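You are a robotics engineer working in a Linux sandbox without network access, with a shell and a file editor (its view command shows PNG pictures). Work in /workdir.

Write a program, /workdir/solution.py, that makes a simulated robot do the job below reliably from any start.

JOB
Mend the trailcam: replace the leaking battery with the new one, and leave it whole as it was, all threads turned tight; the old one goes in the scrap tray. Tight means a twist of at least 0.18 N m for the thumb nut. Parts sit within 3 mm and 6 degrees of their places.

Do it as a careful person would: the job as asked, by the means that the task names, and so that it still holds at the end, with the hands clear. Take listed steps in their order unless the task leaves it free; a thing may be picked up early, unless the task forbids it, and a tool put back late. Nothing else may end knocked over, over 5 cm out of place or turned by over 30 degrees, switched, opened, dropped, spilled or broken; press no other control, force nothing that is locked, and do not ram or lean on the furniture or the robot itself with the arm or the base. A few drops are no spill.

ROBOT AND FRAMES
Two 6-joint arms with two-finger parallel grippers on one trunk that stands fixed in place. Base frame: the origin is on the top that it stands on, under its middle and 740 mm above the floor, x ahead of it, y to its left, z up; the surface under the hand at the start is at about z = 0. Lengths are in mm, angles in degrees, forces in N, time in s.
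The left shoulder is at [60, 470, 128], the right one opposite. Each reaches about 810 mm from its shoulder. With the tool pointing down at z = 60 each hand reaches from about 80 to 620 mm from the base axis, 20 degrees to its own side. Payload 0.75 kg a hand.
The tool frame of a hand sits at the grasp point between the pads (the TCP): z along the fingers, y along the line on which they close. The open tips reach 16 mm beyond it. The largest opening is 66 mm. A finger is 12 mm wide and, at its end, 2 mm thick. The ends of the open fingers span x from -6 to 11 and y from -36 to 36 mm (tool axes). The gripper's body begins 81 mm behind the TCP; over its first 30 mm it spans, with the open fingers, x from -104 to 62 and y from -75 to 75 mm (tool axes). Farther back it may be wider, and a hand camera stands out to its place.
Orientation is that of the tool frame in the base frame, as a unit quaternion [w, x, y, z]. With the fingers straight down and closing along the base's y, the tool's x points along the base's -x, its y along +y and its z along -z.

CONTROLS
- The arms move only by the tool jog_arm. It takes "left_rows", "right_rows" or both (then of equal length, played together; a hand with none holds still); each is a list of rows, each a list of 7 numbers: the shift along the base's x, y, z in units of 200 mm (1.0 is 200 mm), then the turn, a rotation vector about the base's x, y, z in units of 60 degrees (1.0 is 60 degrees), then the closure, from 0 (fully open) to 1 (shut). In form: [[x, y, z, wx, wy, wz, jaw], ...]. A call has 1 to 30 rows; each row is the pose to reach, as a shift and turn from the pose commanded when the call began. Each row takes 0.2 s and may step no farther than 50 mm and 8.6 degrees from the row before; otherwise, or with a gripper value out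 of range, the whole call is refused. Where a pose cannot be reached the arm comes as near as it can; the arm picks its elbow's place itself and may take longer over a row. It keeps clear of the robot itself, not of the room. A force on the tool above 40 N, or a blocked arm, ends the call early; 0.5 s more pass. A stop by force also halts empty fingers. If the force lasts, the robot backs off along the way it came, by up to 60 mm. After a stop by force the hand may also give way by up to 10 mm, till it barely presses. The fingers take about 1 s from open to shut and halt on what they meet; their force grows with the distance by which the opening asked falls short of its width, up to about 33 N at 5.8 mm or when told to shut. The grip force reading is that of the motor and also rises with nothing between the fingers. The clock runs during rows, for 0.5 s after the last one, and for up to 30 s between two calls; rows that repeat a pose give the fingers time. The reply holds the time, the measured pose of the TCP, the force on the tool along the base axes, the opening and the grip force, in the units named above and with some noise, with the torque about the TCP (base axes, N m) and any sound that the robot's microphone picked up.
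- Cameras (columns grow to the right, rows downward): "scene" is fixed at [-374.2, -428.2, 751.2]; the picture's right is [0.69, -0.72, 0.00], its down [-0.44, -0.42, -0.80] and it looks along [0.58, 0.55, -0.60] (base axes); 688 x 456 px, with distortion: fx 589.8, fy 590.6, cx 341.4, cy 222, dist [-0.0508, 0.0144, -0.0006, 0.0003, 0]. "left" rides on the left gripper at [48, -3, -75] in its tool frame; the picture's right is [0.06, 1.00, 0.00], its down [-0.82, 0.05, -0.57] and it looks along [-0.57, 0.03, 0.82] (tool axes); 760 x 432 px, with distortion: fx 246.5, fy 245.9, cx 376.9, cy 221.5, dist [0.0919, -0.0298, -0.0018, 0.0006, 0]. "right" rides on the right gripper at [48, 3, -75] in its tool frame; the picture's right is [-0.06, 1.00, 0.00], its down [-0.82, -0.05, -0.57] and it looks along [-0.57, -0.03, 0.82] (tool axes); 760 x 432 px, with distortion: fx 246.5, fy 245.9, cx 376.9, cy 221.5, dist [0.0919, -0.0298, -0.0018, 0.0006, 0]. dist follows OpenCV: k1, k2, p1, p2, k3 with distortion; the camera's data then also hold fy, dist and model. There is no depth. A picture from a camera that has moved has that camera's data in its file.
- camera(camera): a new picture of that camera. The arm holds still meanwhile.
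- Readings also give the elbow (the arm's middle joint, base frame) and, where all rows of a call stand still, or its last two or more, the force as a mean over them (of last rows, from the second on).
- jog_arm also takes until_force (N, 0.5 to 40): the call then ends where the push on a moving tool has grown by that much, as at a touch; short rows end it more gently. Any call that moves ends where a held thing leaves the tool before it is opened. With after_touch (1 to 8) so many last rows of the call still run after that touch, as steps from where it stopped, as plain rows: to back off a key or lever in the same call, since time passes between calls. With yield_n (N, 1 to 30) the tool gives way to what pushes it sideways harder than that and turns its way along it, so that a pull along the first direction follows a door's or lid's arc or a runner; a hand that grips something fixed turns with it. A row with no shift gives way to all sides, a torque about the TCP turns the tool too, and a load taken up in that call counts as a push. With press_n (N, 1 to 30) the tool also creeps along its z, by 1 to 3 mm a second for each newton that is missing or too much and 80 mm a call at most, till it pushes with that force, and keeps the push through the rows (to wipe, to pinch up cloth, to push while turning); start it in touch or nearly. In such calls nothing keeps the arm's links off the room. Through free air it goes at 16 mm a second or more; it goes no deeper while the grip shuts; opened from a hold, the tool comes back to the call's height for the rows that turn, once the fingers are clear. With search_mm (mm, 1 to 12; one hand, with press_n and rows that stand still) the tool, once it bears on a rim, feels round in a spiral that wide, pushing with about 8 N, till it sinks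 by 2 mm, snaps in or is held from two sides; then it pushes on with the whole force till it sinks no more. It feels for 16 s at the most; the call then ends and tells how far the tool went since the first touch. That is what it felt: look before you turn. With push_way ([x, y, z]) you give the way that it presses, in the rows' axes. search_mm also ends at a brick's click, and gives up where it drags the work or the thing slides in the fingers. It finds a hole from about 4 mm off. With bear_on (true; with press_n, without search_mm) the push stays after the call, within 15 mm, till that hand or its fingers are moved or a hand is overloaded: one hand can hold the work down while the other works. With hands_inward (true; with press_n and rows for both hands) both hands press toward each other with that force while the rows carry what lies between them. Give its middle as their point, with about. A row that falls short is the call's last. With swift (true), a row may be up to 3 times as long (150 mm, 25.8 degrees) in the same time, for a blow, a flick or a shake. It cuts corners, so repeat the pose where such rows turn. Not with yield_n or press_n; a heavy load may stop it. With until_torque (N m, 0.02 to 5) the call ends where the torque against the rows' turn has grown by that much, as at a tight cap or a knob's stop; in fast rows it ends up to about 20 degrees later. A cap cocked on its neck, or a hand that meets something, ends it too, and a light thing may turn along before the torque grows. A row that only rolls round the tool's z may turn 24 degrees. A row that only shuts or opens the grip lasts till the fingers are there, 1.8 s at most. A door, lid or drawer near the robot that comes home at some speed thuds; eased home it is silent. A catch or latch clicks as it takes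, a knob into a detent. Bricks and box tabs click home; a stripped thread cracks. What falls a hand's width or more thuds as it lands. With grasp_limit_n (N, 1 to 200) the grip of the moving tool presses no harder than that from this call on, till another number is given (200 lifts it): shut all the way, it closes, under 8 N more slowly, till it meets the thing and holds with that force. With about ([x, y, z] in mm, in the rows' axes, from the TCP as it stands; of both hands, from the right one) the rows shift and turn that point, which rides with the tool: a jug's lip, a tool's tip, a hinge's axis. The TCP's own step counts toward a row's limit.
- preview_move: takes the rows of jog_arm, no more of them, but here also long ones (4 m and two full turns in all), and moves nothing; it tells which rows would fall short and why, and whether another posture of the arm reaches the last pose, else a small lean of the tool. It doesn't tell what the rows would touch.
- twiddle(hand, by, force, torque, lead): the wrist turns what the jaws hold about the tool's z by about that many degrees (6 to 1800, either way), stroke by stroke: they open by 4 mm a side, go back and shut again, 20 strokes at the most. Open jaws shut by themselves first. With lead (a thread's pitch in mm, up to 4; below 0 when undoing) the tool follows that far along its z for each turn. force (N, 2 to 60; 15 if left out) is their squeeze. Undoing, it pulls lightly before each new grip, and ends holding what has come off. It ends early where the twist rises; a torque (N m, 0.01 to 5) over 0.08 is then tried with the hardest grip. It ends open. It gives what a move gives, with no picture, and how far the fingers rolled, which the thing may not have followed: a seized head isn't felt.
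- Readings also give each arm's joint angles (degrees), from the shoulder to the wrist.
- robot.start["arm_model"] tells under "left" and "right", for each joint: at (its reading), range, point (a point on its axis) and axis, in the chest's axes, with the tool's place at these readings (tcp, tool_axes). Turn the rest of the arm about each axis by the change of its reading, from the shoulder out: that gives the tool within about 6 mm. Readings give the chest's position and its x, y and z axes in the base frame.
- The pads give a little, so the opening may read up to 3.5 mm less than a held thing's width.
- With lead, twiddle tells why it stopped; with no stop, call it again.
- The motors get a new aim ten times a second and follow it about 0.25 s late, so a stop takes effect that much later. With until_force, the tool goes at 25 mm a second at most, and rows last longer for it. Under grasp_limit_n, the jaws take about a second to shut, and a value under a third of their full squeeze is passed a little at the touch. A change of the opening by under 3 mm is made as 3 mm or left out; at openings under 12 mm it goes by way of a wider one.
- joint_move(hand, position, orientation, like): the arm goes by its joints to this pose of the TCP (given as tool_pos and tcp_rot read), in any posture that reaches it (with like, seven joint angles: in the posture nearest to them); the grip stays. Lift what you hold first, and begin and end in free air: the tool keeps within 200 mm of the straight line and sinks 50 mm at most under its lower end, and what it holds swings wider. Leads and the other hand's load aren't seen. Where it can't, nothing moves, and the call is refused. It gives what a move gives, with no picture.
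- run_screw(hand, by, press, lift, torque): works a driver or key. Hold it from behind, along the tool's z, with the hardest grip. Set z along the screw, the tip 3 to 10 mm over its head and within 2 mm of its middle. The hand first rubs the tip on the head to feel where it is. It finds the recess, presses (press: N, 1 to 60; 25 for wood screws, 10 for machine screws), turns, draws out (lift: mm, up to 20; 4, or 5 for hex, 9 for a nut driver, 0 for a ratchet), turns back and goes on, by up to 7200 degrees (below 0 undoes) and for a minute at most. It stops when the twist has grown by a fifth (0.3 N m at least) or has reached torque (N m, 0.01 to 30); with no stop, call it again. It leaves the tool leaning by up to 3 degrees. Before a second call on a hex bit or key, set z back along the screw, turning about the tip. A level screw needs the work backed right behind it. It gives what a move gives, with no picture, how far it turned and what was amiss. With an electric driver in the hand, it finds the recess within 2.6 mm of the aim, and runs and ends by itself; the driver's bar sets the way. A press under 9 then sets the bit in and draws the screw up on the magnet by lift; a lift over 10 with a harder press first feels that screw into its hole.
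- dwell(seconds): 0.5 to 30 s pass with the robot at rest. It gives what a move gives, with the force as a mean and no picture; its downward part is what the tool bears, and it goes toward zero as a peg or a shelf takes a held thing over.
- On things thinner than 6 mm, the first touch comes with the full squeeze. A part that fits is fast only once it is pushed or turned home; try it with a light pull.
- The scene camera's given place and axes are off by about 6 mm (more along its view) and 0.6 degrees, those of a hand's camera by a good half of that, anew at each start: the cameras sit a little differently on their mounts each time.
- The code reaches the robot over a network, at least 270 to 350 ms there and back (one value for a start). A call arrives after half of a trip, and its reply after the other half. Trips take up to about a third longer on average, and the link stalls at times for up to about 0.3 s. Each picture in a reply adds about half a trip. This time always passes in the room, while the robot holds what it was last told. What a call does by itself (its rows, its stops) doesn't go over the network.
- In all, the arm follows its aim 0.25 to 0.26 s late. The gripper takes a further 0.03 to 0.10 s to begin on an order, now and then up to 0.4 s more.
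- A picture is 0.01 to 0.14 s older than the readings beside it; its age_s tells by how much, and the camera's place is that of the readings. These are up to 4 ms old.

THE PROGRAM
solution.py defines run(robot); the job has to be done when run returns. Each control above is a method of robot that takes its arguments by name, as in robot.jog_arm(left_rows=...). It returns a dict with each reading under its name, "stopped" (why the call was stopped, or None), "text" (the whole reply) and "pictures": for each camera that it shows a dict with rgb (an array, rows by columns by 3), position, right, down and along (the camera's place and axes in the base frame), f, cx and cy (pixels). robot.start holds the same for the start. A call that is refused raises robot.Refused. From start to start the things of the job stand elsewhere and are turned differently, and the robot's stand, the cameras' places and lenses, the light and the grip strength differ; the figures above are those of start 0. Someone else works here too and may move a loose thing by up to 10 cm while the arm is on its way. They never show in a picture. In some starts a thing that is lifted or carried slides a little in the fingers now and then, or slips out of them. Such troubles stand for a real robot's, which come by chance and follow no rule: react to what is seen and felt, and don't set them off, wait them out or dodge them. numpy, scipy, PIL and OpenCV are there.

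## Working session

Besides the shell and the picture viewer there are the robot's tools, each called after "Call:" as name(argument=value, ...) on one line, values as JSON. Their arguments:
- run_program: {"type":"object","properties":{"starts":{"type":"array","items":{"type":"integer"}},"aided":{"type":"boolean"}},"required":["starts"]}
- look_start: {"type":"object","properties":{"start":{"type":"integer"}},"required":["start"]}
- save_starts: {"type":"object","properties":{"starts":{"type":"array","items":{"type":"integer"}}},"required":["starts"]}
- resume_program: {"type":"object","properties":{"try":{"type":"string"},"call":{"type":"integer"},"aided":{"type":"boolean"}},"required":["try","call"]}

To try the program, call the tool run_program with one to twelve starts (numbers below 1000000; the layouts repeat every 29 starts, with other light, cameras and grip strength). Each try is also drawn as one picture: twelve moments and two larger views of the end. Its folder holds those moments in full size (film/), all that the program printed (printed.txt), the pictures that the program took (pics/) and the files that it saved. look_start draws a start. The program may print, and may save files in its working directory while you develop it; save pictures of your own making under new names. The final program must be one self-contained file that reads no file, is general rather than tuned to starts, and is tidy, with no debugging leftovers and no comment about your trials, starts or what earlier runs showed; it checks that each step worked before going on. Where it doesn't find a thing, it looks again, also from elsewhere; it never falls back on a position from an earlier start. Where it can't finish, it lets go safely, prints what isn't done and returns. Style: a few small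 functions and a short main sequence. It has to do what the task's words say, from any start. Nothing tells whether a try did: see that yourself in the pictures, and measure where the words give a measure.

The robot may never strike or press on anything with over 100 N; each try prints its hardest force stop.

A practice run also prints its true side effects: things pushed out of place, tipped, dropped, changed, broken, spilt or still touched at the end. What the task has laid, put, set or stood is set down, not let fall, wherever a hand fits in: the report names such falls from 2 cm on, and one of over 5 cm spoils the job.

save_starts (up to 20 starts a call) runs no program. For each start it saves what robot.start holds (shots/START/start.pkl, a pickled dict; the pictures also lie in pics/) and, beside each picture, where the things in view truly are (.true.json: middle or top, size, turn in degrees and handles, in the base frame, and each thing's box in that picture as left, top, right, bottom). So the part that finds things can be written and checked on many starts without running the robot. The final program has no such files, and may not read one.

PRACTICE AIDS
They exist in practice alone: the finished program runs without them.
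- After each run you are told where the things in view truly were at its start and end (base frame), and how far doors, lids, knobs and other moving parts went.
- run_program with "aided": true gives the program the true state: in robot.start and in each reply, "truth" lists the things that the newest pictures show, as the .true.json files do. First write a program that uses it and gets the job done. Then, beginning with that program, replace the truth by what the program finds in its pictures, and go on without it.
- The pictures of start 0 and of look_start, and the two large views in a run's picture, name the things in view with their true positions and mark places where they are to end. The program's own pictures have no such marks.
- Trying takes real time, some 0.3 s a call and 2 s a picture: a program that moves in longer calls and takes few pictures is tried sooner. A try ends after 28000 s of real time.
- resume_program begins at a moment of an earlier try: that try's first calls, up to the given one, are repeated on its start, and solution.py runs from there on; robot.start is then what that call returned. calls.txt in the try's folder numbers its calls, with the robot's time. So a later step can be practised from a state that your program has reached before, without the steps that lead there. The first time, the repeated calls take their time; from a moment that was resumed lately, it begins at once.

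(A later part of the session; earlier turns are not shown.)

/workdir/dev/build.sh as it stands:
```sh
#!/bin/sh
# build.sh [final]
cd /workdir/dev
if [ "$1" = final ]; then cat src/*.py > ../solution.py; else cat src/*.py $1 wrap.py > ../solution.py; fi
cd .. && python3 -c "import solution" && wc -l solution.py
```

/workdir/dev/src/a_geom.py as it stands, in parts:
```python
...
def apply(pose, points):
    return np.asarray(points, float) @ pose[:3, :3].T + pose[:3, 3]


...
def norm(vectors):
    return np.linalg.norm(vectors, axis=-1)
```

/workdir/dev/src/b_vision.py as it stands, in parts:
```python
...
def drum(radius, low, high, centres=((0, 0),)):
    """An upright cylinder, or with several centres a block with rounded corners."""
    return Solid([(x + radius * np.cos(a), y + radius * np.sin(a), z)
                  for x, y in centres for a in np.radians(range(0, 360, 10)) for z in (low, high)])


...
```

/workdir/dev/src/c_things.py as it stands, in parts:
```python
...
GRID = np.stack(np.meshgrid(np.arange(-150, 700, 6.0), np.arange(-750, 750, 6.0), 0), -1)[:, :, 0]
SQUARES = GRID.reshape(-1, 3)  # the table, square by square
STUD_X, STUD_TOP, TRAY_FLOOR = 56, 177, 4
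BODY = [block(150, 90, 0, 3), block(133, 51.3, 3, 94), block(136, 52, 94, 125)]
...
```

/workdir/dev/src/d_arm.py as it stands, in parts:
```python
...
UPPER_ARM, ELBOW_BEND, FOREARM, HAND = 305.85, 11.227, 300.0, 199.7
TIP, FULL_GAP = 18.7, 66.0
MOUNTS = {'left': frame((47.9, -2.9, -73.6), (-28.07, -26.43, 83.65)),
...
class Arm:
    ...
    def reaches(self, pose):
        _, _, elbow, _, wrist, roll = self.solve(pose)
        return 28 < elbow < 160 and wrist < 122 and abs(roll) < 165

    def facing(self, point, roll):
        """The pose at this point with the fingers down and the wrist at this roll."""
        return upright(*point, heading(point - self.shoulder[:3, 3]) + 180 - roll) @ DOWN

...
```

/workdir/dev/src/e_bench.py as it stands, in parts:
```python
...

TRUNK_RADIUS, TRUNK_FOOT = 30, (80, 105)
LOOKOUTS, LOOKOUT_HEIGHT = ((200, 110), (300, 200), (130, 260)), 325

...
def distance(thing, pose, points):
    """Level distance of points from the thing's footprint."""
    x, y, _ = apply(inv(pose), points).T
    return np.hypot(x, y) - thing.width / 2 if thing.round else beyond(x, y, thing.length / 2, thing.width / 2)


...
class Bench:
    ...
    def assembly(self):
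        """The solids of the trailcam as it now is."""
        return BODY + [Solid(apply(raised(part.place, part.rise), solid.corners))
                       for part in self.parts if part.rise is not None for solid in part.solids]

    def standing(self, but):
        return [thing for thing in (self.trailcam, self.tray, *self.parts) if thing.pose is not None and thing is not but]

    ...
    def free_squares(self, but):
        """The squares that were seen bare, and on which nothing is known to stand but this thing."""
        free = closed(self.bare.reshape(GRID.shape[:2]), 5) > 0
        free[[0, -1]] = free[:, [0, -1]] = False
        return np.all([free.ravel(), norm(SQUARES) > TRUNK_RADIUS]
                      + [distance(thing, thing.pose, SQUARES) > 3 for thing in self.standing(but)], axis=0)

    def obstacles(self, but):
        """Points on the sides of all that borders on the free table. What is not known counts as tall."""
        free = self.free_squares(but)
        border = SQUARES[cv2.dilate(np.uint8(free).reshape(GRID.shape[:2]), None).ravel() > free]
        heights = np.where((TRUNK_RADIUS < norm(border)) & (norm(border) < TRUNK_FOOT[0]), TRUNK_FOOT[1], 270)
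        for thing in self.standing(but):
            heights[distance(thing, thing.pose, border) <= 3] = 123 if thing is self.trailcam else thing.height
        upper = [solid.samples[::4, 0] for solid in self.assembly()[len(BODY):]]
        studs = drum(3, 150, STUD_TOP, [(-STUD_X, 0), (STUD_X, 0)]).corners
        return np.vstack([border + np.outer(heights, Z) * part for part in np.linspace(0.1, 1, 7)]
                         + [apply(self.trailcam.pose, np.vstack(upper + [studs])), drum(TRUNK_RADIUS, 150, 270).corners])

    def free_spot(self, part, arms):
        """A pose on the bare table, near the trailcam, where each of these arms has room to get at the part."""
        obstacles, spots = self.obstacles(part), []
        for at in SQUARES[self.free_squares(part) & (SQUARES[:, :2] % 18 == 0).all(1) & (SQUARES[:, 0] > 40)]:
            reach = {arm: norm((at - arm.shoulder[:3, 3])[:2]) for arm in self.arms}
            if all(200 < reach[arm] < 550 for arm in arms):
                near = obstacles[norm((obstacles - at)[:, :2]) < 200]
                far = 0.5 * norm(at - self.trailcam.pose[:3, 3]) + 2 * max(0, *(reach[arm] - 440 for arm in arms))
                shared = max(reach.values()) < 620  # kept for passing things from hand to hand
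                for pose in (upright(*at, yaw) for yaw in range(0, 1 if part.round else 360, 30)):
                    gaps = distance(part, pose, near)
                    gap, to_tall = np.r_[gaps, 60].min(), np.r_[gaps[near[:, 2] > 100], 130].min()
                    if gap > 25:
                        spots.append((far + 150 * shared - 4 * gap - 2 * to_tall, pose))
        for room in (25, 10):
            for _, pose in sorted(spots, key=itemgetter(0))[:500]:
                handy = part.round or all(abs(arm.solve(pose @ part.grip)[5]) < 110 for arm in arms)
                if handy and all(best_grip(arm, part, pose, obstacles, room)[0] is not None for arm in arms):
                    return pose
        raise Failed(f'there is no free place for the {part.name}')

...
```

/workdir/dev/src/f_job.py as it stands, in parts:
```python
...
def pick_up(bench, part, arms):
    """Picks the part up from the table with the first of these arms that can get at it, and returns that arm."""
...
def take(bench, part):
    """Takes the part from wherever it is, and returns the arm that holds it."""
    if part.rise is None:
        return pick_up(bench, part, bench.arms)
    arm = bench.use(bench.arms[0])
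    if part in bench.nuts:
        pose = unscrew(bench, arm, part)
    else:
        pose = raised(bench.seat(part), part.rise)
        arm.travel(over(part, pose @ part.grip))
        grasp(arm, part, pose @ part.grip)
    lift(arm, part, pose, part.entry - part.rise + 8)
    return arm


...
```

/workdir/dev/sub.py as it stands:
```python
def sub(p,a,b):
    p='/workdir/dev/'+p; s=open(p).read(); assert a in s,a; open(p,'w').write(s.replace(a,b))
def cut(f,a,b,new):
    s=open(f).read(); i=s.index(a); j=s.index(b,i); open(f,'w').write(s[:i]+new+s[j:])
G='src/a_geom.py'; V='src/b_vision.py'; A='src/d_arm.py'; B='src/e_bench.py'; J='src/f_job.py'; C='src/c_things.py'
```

View /workdir/pics/a.png

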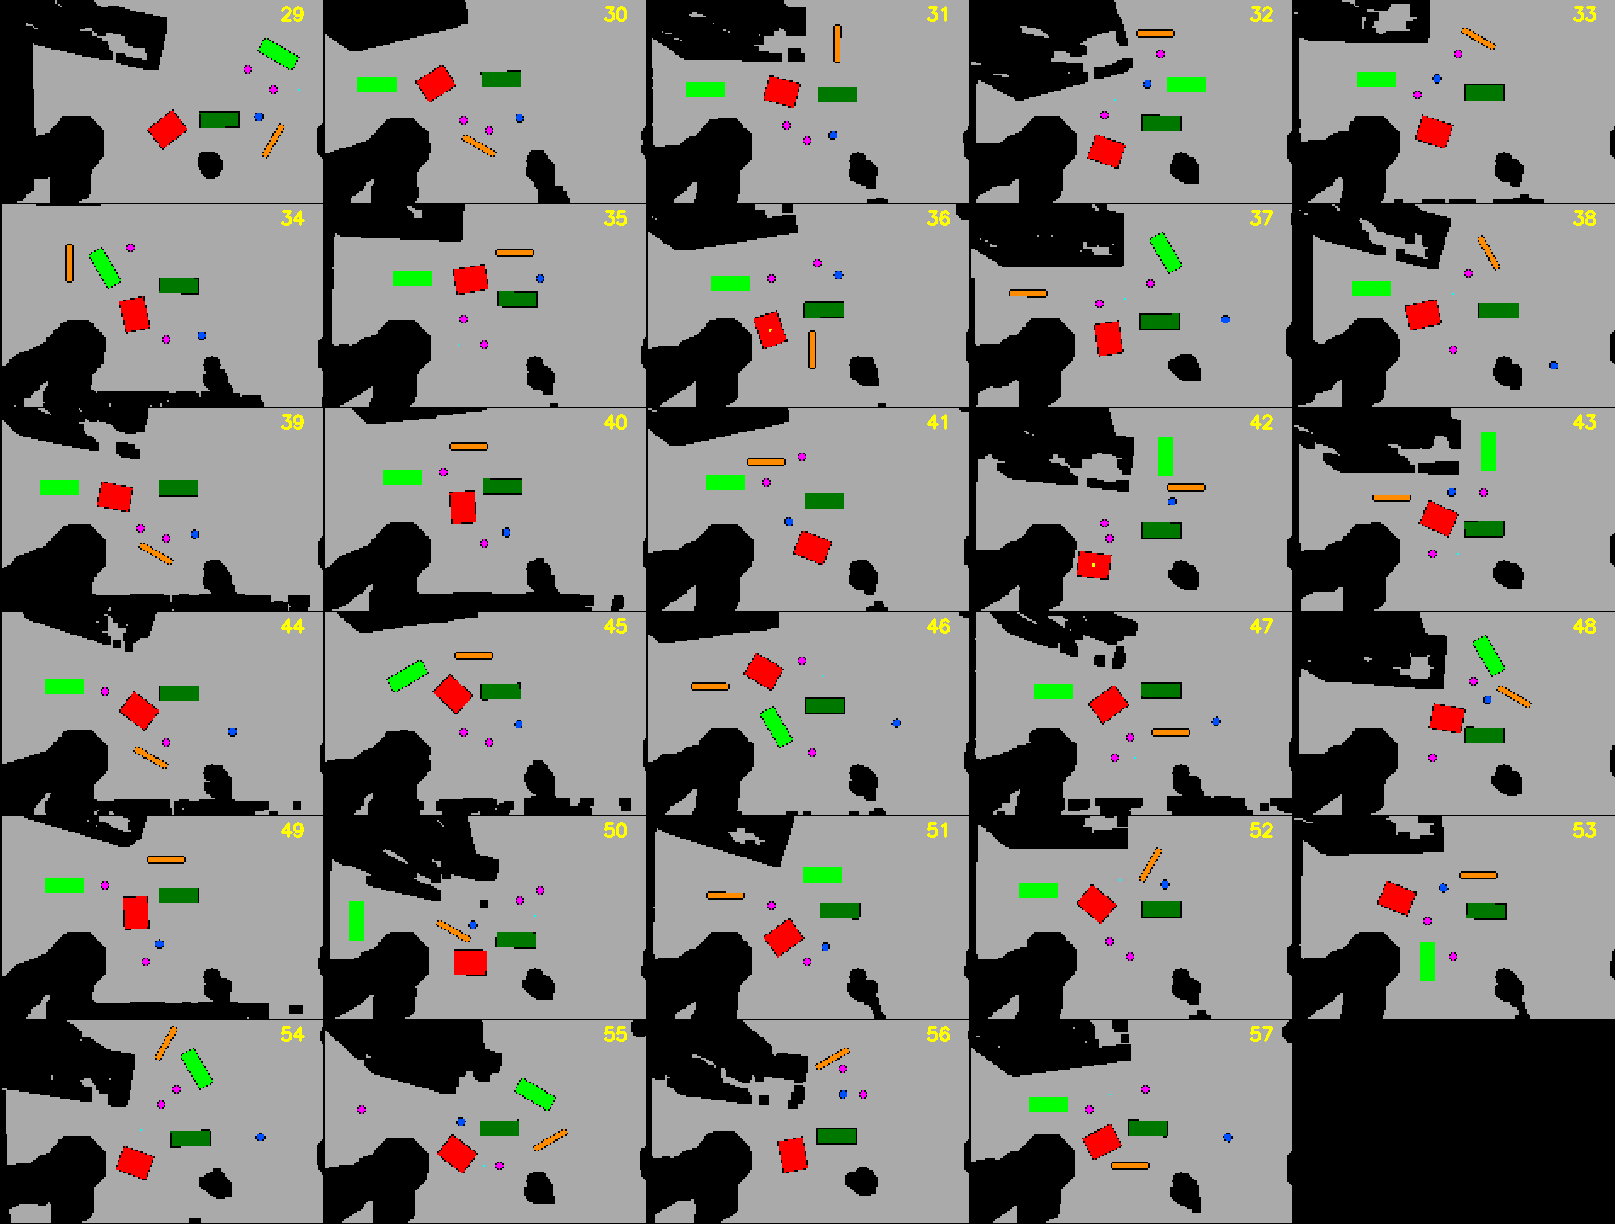

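```bash
cd /workdir/dev; python3 - <<'E'
from sub import *
cut(B,"    def obstacles(self, but):","    def free_spot(",'''    def heights(self, but):
        """How high things stand on each square. What is not known is taken to rise steeply, as the leaflet does."""
        taken = ~self.free_squares(but)
        depth = cv2.dilate(np.float32(taken).reshape(GRID.shape[:2]), np.ones((25, 1)))
        for column in range(1, depth.shape[1]):
            depth[:, column] *= depth[:, column - 1] + 1
        heights = 25 + 11 * depth.ravel()
        for x, y, radius, height in ROBOT_FEET:
            heights[norm(SQUARES[:, :2] - (x, y)) < radius] = height
        for thing in self.standing(but):
            heights[distance(thing, thing.pose, SQUARES) <= 3] = 123 if thing is self.trailcam else thing.height
        return (heights * taken).reshape(GRID.shape[:2])

    def obstacles(self, but):
        """Points on the sides of all that stands on the table but this thing."""
        heights, points = self.heights(but), []
        for level in range(0, 270, 30):
            rim = (heights > level) > cv2.erode(np.uint8(heights > level), None)
            points.append(GRID[rim] + np.outer(np.minimum(heights[rim], level + 30), Z))
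        upper = [solid.samples[::4, 0] for solid in self.assembly()[len(BODY):]]
        studs = drum(3, 150, STUD_TOP, [(-STUD_X, 0), (STUD_X, 0)]).corners
        return np.vstack(points + [apply(self.trailcam.pose, np.vstack(upper + [studs]))])

''')
sub(B,"TRUNK_RADIUS, TRUNK_FOOT = 30, (80, 105)\n","""ROBOT_FEET = [(0, 0, 80, 105), (0, 0, TRUNK_RADIUS, 270),  # x, y, radius, height
              *((60, y, radius, height) for y in (-470, 470) for radius, height in ((135, 30), (65, 270)))]
""")
sub(A,"TIP, FULL_GAP = 18.7, 66.0","TIP, FULL_GAP, TRUNK_RADIUS = 18.7, 66.0, 31")
sub(A,"""        return 28 < elbow < 160 and wrist < 122 and abs(roll) < 165
""","""        to_trunk = norm(np.linspace(self.shoulder[:2, 3], apply(pose, -Z * HAND)[:2], 20)).min()
        return 28 < elbow < 160 and wrist < 122 and abs(roll) < 165 and to_trunk > TRUNK_RADIUS + 40
""")
E
./build.sh; time python3 plan.py 8
```

```text
1260 solution.py
29 [ 324 -126] [ 252 -216] [  54 -234] [ 378 -198] tray relay [306.   0.] cell right lean 15 [ 198. -288.    0.] [] 3.0s
30 [108 162] [144 270] [270 558] [ 54 216] tray 70 cell left lean 0  [] 2.8s
31 [ 72 180] [108 270] [270 468] [378  90] tray 29 cell left lean 0  ['new battery 1/7'] 2.6s
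32 [162 288] [378  72] [270 -18] [450  90] tray 45 cell left lean 0  ['contact bar 1/5'] 2.8s
33 [234 306] [378 180] [288 450] [432 108] tray 54 cell left lean 0  ['cover 1/4', 'thumb nut 2/5'] 3.1s
34 [ 90 162] [432 252] [360 360] [324 468] tray 33 cell left lean 15 [ 54. 252.   0.] ['scrap tray 1/5', 'contact bar 1/7'] 3.4s
35 [ 72 180] [126 252] [288 414] [396 108] tray 35 cell left lean 15 [180. 306.   0.] [] 2.6s
36 [360 162] [324 288] [288 432] [270 576] tray 32 cell left lean 0  ['scrap tray 1/2', 'contact bar 1/5'] 2.8s
37 [234 288] [306 108] [270 432] [396  54] tray 25 cell left lean 30 [270. 198.   0.] ['contact bar 1/7'] 2.7s
38 [ 54 180] [324 126] [270 486] [ 54 252] tray 80 cell right lean 0 [342.   0.   0.] ['cover 1/5'] 2.6s
39 [108 162] [126 252] [288 540] [ 54 216] tray 50 cell left lean 0  ['contact bar 4/6', 'cover 2/7'] 3.1s
40 [414 288] [ 90 180] [324 396] [324 504] tray 20 cell left lean 0  [] 3.1s
41 [396 234] [306 324] [288 468] [378 360] tray 28 cell left lean 0  ['contact bar 2/5', 'cover 2/7'] 2.9s
42 [162 288] [108 252] [234 576] [396  54] tray 28 cell left lean 0  ['contact bar 2/7'] 2.5s
43 [ 54 270] [234 360] [252 540] [270  54] tray 21 cell left lean 0  ['cover 1/4'] 2.3s
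44 [108 162] [324 342] [288 486] [ 54 234] tray 21 cell left lean 0  ['contact bar 1/4'] 3.2s
45 [108 162] [126 252] [342 432] [432 234] tray 22 cell left lean 0  ['contact bar 3/7'] 3.0s
46 [ 72 162] [ 72 252] [306 504] [396 144] tray 66 cell left lean 15 [216. 324.   0.] ['contact bar 4/9'] 2.9s
47 [126 180] [ 72 252] [270 468] [144  36] tray 26 cell left lean 15 [ 54. 162.   0.] ['contact bar 6/8', 'cover 1/9'] 3.0s
48 [ 72 270] [198 324] [396  54] [234 576] tray 13 cell left lean 0  ['contact bar 3/5', 'cover 4/8'] 2.2s
49 [360 324] [ 90 270] [288 450] [414 162] tray 23 cell left lean 0  ['contact bar 1/5', 'cover 1/7'] 3.2s
50 [180 306] [270  90] [306   0] [234 576] tray 34 cell left lean 0  ['nospot', 'contact bar 1/2', 'thumb nut 2/4'] 2.5s
51 [270 288] [ 54 180] [360 162] [270 432] tray 63 cell left lean 0  ['contact bar 1/7'] 2.7s
52 [ 72 180] [126 252] [378 162] [324 432] tray 67 cell left lean 15 [ 54. 252.   0.] [] 2.8s
53 [ 72 180] [126 252] [288 540] [234 270] tray 88 cell left lean 0  ['contact bar 1/2'] 2.7s
54 [324 126] [198 252] [396  54] [486 162] tray 35 cell left lean 30 [270. 198.   0.] [] 2.6s
55 [216 342] [234 576] [ 54 144] [198 -54] tray 34 cell left lean 15 [252. 252.   0.] ['cover 1/5', 'thumb nut 1/6'] 2.6s
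56 [180 306] [396  54] [216 612] [306 -18] tray 26 cell left lean 0  ['scrap tray 1/6', 'nospot', 'contact bar 1/5', 'cover 1/2'] 2.9s
57 [252 324] [342 126] [270 468] [324 252] tray 21 cell left lean 30 [ 54. 162.   0.] ['contact bar 3/5', 'cover 1/5'] 2.6s
{'scrap tray': array([  3, 104]), 'new battery': array([  1, 205]), 'contact bar': array([ 37, 163]), 'cover': array([ 16, 154]), 'thumb nut': array([  5, 359])}
real	5m7.329s
user	4m55.089s
sys	0m9.362s
```

View /workdir/pics/a.png

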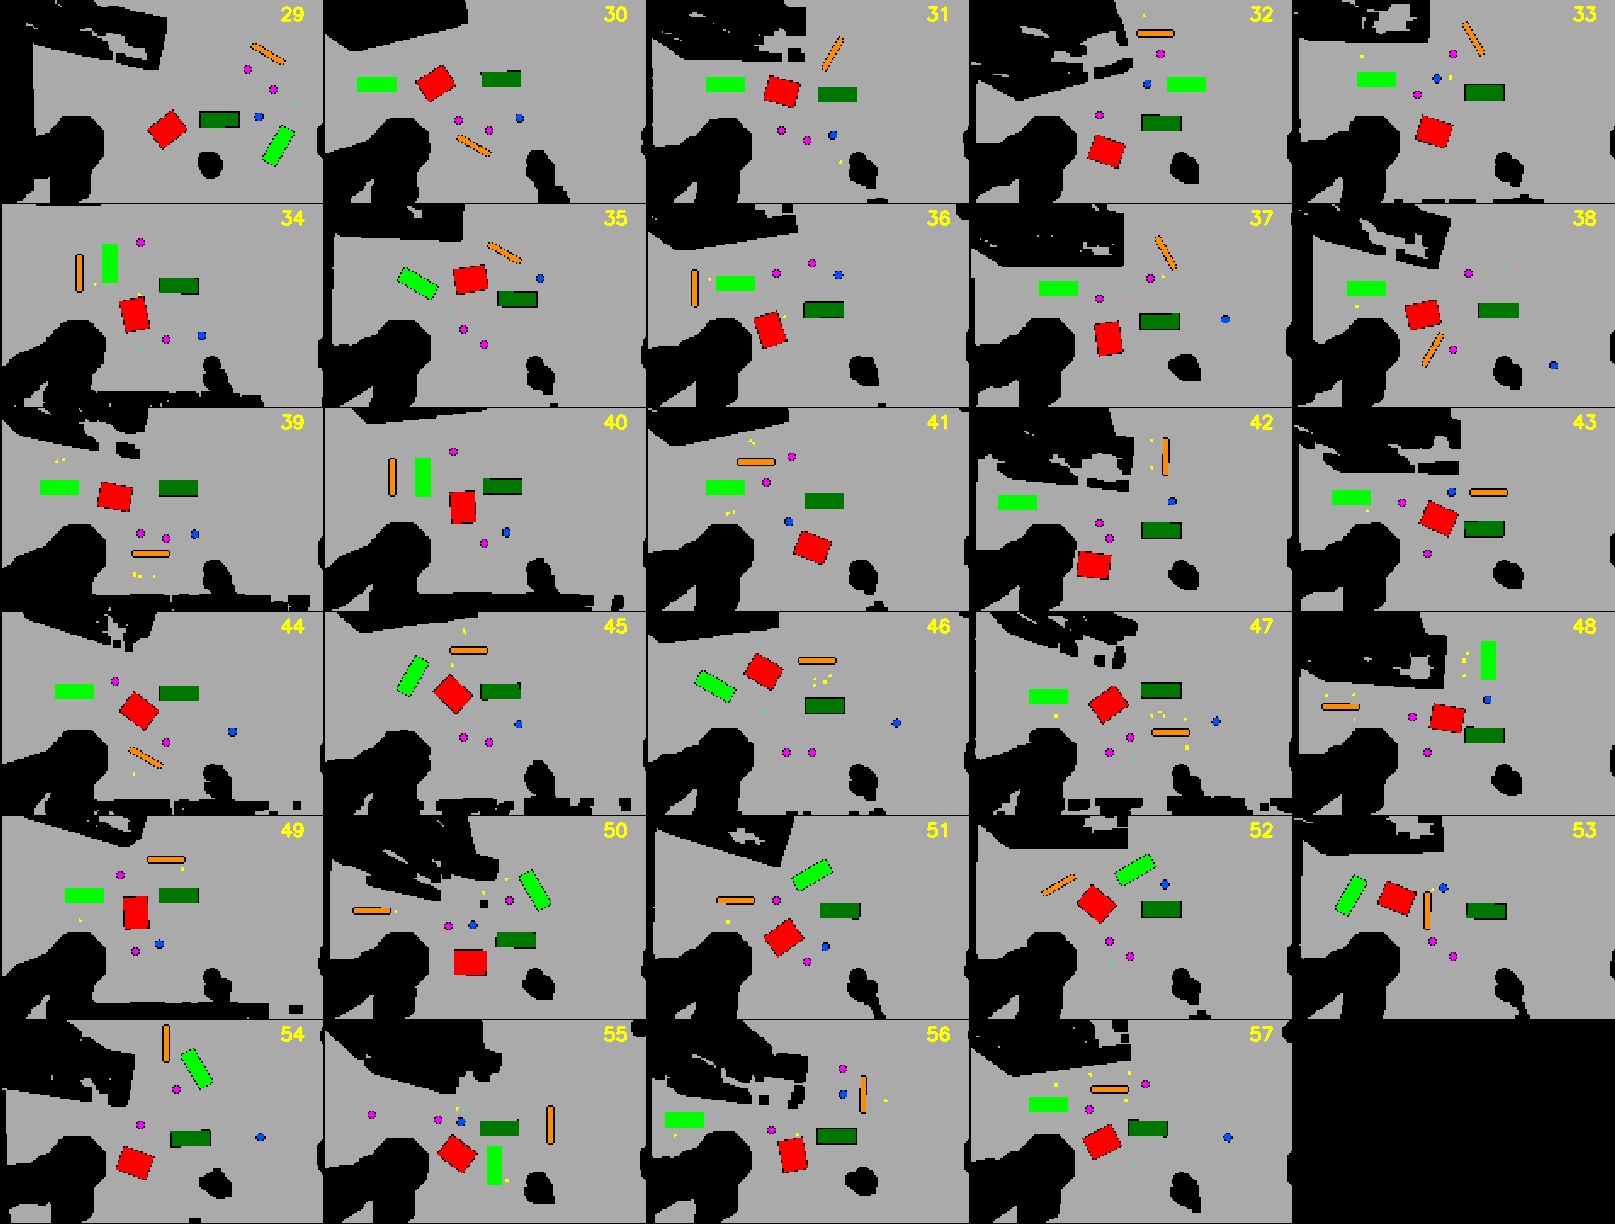

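```bash
cd /workdir/dev; python3 - <<'E'
from sub import *
sub(J,"""        return pick_up(bench, part, bench.arms)
""","""        above = apply(part.pose, Z * (part.grip_height + 65))
        return pick_up(bench, part, sorted(bench.arms, key=lambda arm: not arm.reaches(arm.facing(above, 0))))
""")
E
./build.sh
```

```text
1261 solution.py
```

Call:
run_program(starts=[6,8,9,13,19,21,26,27], aided=true)

```text
start 6: the program ran to its end; ended at 1350 s after 648 calls; force stops 0; side effects: none; picture: runs/018_start6/film.png
truly, at the start (base frame, mm): new battery middle [316.0, -9.0, 25.0], turned 40.0 degrees; top cover middle [240.0, 70.0, 145.0], turned -90.0 degrees; thumb nut middle [240.0, 126.0, 174.0], turned -90.0 degrees; thumb nut middle [240.0, 14.0, 174.0], turned -90.0 degrees; cam scrap top [307.0, 236.0, 4.0], turned -80.0 degrees; scrap tray middle [307.0, 236.0, 13.0], turned -80.0 degrees; mug middle [598.0, -443.0, 48.0], turned -60.0 degrees; leaflet middle [539.0, 476.0, 133.0], turned -92.0 degrees
truly, at the end (base frame, mm): top cover middle [240.0, 70.0, 145.0], turned -90.0 degrees; thumb nut middle [240.0, 126.0, 174.0], turned 105.0 degrees; thumb nut middle [240.0, 14.0, 174.0], turned 149.0 degrees; leaking battery middle [307.0, 235.0, 29.0], turned -40.0 degrees; cam scrap top [307.0, 236.0, 4.0], turned -80.0 degrees; leaflet middle [539.0, 476.0, 133.0], turned -92.0 degrees; scrap tray middle [307.0, 236.0, 13.0], turned -80.0 degrees; mug middle [598.0, -443.0, 48.0], turned -60.0 degrees
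The trailcam is mended.

start 8: the program ran to its end; ended at 900 s after 417 calls; force stops 0; side effects: none; picture: runs/018_start8/film.png
truly, at the start (base frame, mm): new battery middle [143.0, -161.0, 25.0], turned -46.0 degrees; top cover middle [140.0, 70.0, 145.0], turned -90.0 degrees; thumb nut middle [140.0, 126.0, 174.0], turned -90.0 degrees; thumb nut middle [140.0, 14.0, 174.0], turned -90.0 degrees; cam scrap top [83.0, 251.0, 4.0], turned 7.0 degrees; leaflet middle [434.0, 401.0, 133.0], turned -91.0 degrees; mug middle [498.0, -443.0, 48.0], turned -60.0 degrees; scrap tray middle [83.0, 251.0, 13.0], turned 7.0 degrees
truly, at the end (base frame, mm): battery middle [140.0, 100.0, 122.0], turned -90.0 degrees; battery middle [140.0, 40.0, 122.0], turned -90.0 degrees; new battery middle [221.0, -92.0, 13.0], turned -45.0 degrees; contact bar middle [224.0, 351.0, 6.0], turned -1.0 degrees; top cover middle [248.0, 530.0, 20.0], turned 89.0 degrees; thumb nut middle [291.0, 99.0, 9.0], turned 11.0 degrees; thumb nut middle [223.0, 279.0, 9.0], turned 21.0 degrees; leaking battery middle [82.0, 251.0, 29.0], turned -83.0 degrees; leaflet middle [434.0, 401.0, 133.0], turned -91.0 degrees; mug middle [498.0, -443.0, 48.0], turned -60.0 degrees; scrap tray middle [83.0, 251.0, 13.0], turned 7.0 degrees
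fit new battery: stopped in row 6 (left hand): the held thing left the tool; the commanded pose is now the measured one
fit new battery: the fingers did not close on it
fit new battery: the fingers did not close on it
fit new battery: the fingers did not close on it
fit new battery: the fingers did not close on it
Stopped, as the new battery could not be handled. Not done: fit new battery, fit contact bar, fit cover, fit thumb nut, fit thumb nut

start 9: the program ran to its end; ended at 1530 s after 738 calls; force stops 0; side effects: none; picture: runs/018_start9/film.png
truly, at the start (base frame, mm): new battery middle [-2.0, -174.0, 25.0], turned -57.0 degrees; top cover middle [190.0, 20.0, 145.0], turned -90.0 degrees; thumb nut middle [190.0, 76.0, 174.0], turned -90.0 degrees; thumb nut middle [190.0, -36.0, 174.0], turned -90.0 degrees; cam scrap top [174.0, 285.0, 4.0], turned -78.0 degrees; scrap tray middle [174.0, 285.0, 13.0], turned -78.0 degrees; mug middle [548.0, -493.0, 48.0], turned -60.0 degrees; leaflet middle [474.0, 413.0, 133.0], turned -105.0 degrees
truly, at the end (base frame, mm): top cover middle [189.0, 21.0, 145.0], turned -90.0 degrees; thumb nut middle [190.0, 76.0, 174.0], turned 112.0 degrees; thumb nut middle [190.0, -36.0, 174.0], turned 113.0 degrees; leaking battery middle [173.0, 284.0, 29.0], turned -58.0 degrees; cam scrap top [174.0, 284.0, 4.0], turned -78.0 degrees; leaflet middle [474.0, 413.0, 133.0], turned -105.0 degrees; scrap tray middle [174.0, 284.0, 13.0], turned -78.0 degrees; mug middle [548.0, -493.0, 48.0], turned -60.0 degrees
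The trailcam is mended.

start 13: the program ran to its end; ended at 818 s after 389 calls; force stops 0; side effects: none; picture: runs/018_start13/film.png
truly, at the start (base frame, mm): new battery middle [242.0, 32.0, 25.0], turned 63.0 degrees; top cover middle [140.0, 70.0, 145.0], turned -90.0 degrees; thumb nut middle [140.0, 126.0, 174.0], turned -90.0 degrees; thumb nut middle [140.0, 14.0, 174.0], turned -90.0 degrees; cam scrap top [14.0, 304.0, 4.0], turned -98.0 degrees; leaflet middle [391.0, 383.0, 133.0], turned -96.0 degrees; mug middle [498.0, -443.0, 48.0], turned -60.0 degrees
truly, at the end (base frame, mm): battery middle [140.0, 100.0, 122.0], turned -90.0 degrees; battery middle [140.0, 40.0, 122.0], turned -90.0 degrees; new battery middle [281.0, 19.0, 13.0], turned -9.0 degrees; contact bar middle [217.0, 342.0, 6.0], turned -90.0 degrees; top cover middle [395.0, 53.0, 20.0], turned 0.0 degrees; thumb nut middle [216.0, 235.0, 9.0], turned 23.0 degrees; leaking battery middle [15.0, 302.0, 29.0], turned -108.0 degrees; cam scrap top [14.0, 303.0, 4.0], turned -98.0 degrees; leaflet middle [391.0, 383.0, 133.0], turned -96.0 degrees; mug middle [498.0, -443.0, 48.0], turned -60.0 degrees; scrap tray middle [14.0, 303.0, 13.0], turned -98.0 degrees
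fit new battery: stopped in row 6 (left hand): the held thing left the tool; the commanded pose is now the measured one
fit new battery: the fingers did not close on it
fit new battery: the fingers did not close on it
fit new battery: the fingers did not close on it
fit new battery: the fingers did not close on it
Stopped, as the new battery could not be handled. Not done: fit new battery, fit contact bar, fit cover, fit thumb nut, fit thumb nut

start 19: the program ran to its end; ended at 1371 s after 660 calls; force stops 0; side effects: none; picture: runs/018_start19/film.png
truly, at the start (base frame, mm): new battery middle [267.0, 62.0, 25.0], turned 62.0 degrees; top cover middle [140.0, 70.0, 145.0], turned -90.0 degrees; thumb nut middle [140.0, 126.0, 174.0], turned -90.0 degrees; thumb nut middle [140.0, 14.0, 174.0], turned -90.0 degrees; cam scrap top [197.0, 203.0, 4.0], turned -100.0 degrees; leaflet middle [406.0, 421.0, 133.0], turned -94.0 degrees; mug middle [498.0, -443.0, 48.0], turned -60.0 degrees; scrap tray middle [197.0, 203.0, 13.0], turned -100.0 degrees
truly, at the end (base frame, mm): top cover middle [140.0, 69.0, 145.0], turned -90.0 degrees; thumb nut middle [140.0, 126.0, 174.0], turned 129.0 degrees; thumb nut middle [140.0, 14.0, 174.0], turned 111.0 degrees; leaking battery middle [200.0, 201.0, 29.0], turned 20.0 degrees; cam scrap top [197.0, 203.0, 4.0], turned -100.0 degrees; leaflet middle [406.0, 421.0, 133.0], turned -94.0 degrees; mug middle [498.0, -443.0, 48.0], turned -60.0 degrees; scrap tray middle [197.0, 203.0, 13.0], turned -100.0 degrees
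fit cover: it has been moved
The trailcam is mended.

start 21: the program ran to its end; ended at 1364 s after 655 calls; force stops 0; side effects: none; picture: runs/018_start21/film.png
truly, at the start (base frame, mm): new battery middle [191.0, 223.0, 25.0], turned -26.0 degrees; top cover middle [140.0, 70.0, 145.0], turned -90.0 degrees; thumb nut middle [140.0, 126.0, 174.0], turned -90.0 degrees; thumb nut middle [140.0, 14.0, 174.0], turned -90.0 degrees; cam scrap top [58.0, 230.0, 4.0], turned -90.0 degrees; leaflet middle [369.0, 355.0, 133.0], turned -102.0 degrees; mug middle [498.0, -443.0, 48.0], turned -60.0 degrees; scrap tray middle [58.0, 230.0, 13.0], turned -90.0 degrees
truly, at the end (base frame, mm): top cover middle [141.0, 70.0, 145.0], turned -90.0 degrees; thumb nut middle [140.0, 126.0, 174.0], turned 111.0 degrees; thumb nut middle [140.0, 14.0, 174.0], turned 138.0 degrees; leaking battery middle [58.0, 228.0, 29.0], turned -109.0 degrees; cam scrap top [58.0, 229.0, 4.0], turned -90.0 degrees; leaflet middle [407.0, 362.0, 133.0], turned -94.0 degrees; mug middle [498.0, -443.0, 48.0], turned -60.0 degrees; scrap tray middle [58.0, 229.0, 13.0], turned -90.0 degrees
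The trailcam is mended.

start 26: the program ran to its end; ended at 693 s after 321 calls; force stops 0; side effects: none; picture: runs/018_start26/film.png
truly, at the start (base frame, mm): new battery middle [215.0, 257.0, 25.0], turned -131.0 degrees; top cover middle [190.0, 120.0, 145.0], turned -90.0 degrees; thumb nut middle [190.0, 176.0, 174.0], turned -90.0 degrees; thumb nut middle [190.0, 64.0, 174.0], turned -90.0 degrees; cam scrap top [101.0, 268.0, 4.0], turned -129.0 degrees; leaflet middle [417.0, 328.0, 133.0], turned -107.0 degrees; mug middle [548.0, -393.0, 48.0], turned -60.0 degrees; scrap tray middle [101.0, 268.0, 13.0], turned -129.0 degrees
truly, at the end (base frame, mm): battery middle [190.0, 150.0, 122.0], turned -90.0 degrees; battery middle [190.0, 90.0, 122.0], turned -90.0 degrees; new battery middle [275.0, 259.0, 25.0], turned -81.0 degrees; contact bar middle [58.0, 157.0, 6.0], turned 179.0 degrees; top cover middle [308.0, 9.0, 20.0], turned -120.0 degrees; thumb nut middle [221.0, 336.0, 9.0], turned 2.0 degrees; thumb nut middle [242.0, 568.0, 9.0], turned 102.0 degrees; leaking battery middle [100.0, 268.0, 29.0], turned -109.0 degrees; cam scrap top [101.0, 266.0, 4.0], turned -129.0 degrees; leaflet middle [417.0, 328.0, 133.0], turned -107.0 degrees; scrap tray middle [101.0, 266.0, 13.0], turned -129.0 degrees; mug middle [548.0, -393.0, 48.0], turned -60.0 degrees
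Stopped, as no hand can get at the new battery. Not done: fit new battery, fit contact bar, fit cover, fit thumb nut, fit thumb nut

start 27: the program ran to its end; ended at 744 s after 360 calls; force stops 0; side effects: none; picture: runs/018_start27/film.png
truly, at the start (base frame, mm): new battery middle [287.0, 46.0, 25.0], turned -14.0 degrees; top cover middle [140.0, 70.0, 145.0], turned -90.0 degrees; thumb nut middle [140.0, 126.0, 174.0], turned -90.0 degrees; thumb nut middle [140.0, 14.0, 174.0], turned -90.0 degrees; cam scrap top [75.0, 225.0, 4.0], turned -170.0 degrees; leaflet middle [354.0, 383.0, 133.0], turned -98.0 degrees; mug middle [498.0, -443.0, 48.0], turned -60.0 degrees; scrap tray middle [75.0, 225.0, 13.0], turned -170.0 degrees
truly, at the end (base frame, mm): battery middle [140.0, 100.0, 122.0], turned -90.0 degrees; battery middle [140.0, 40.0, 122.0], turned -90.0 degrees; new battery middle [325.0, 68.0, 13.0], turned -57.0 degrees; contact bar middle [267.0, -26.0, 6.0], turned -31.0 degrees; top cover middle [393.0, 44.0, 20.0], turned -91.0 degrees; thumb nut middle [202.0, 603.0, 9.0], turned -17.0 degrees; leaking battery middle [75.0, 224.0, 29.0], turned -119.0 degrees; cam scrap top [75.0, 224.0, 4.0], turned -170.0 degrees; leaflet middle [354.0, 383.0, 133.0], turned -98.0 degrees; mug middle [498.0, -443.0, 48.0], turned -60.0 degrees; scrap tray middle [75.0, 224.0, 13.0], turned -170.0 degrees
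fit new battery: stopped in row 5 (left hand): the held thing left the tool; the commanded pose is now the measured one
fit new battery: the fingers did not close on it
fit new battery: the fingers did not close on it
fit new battery: the fingers did not close on it
fit new battery: the fingers did not close on it
Stopped, as the new battery could not be handled. Not done: fit new battery, fit contact bar, fit cover, fit thumb nut, fit thumb nut
```

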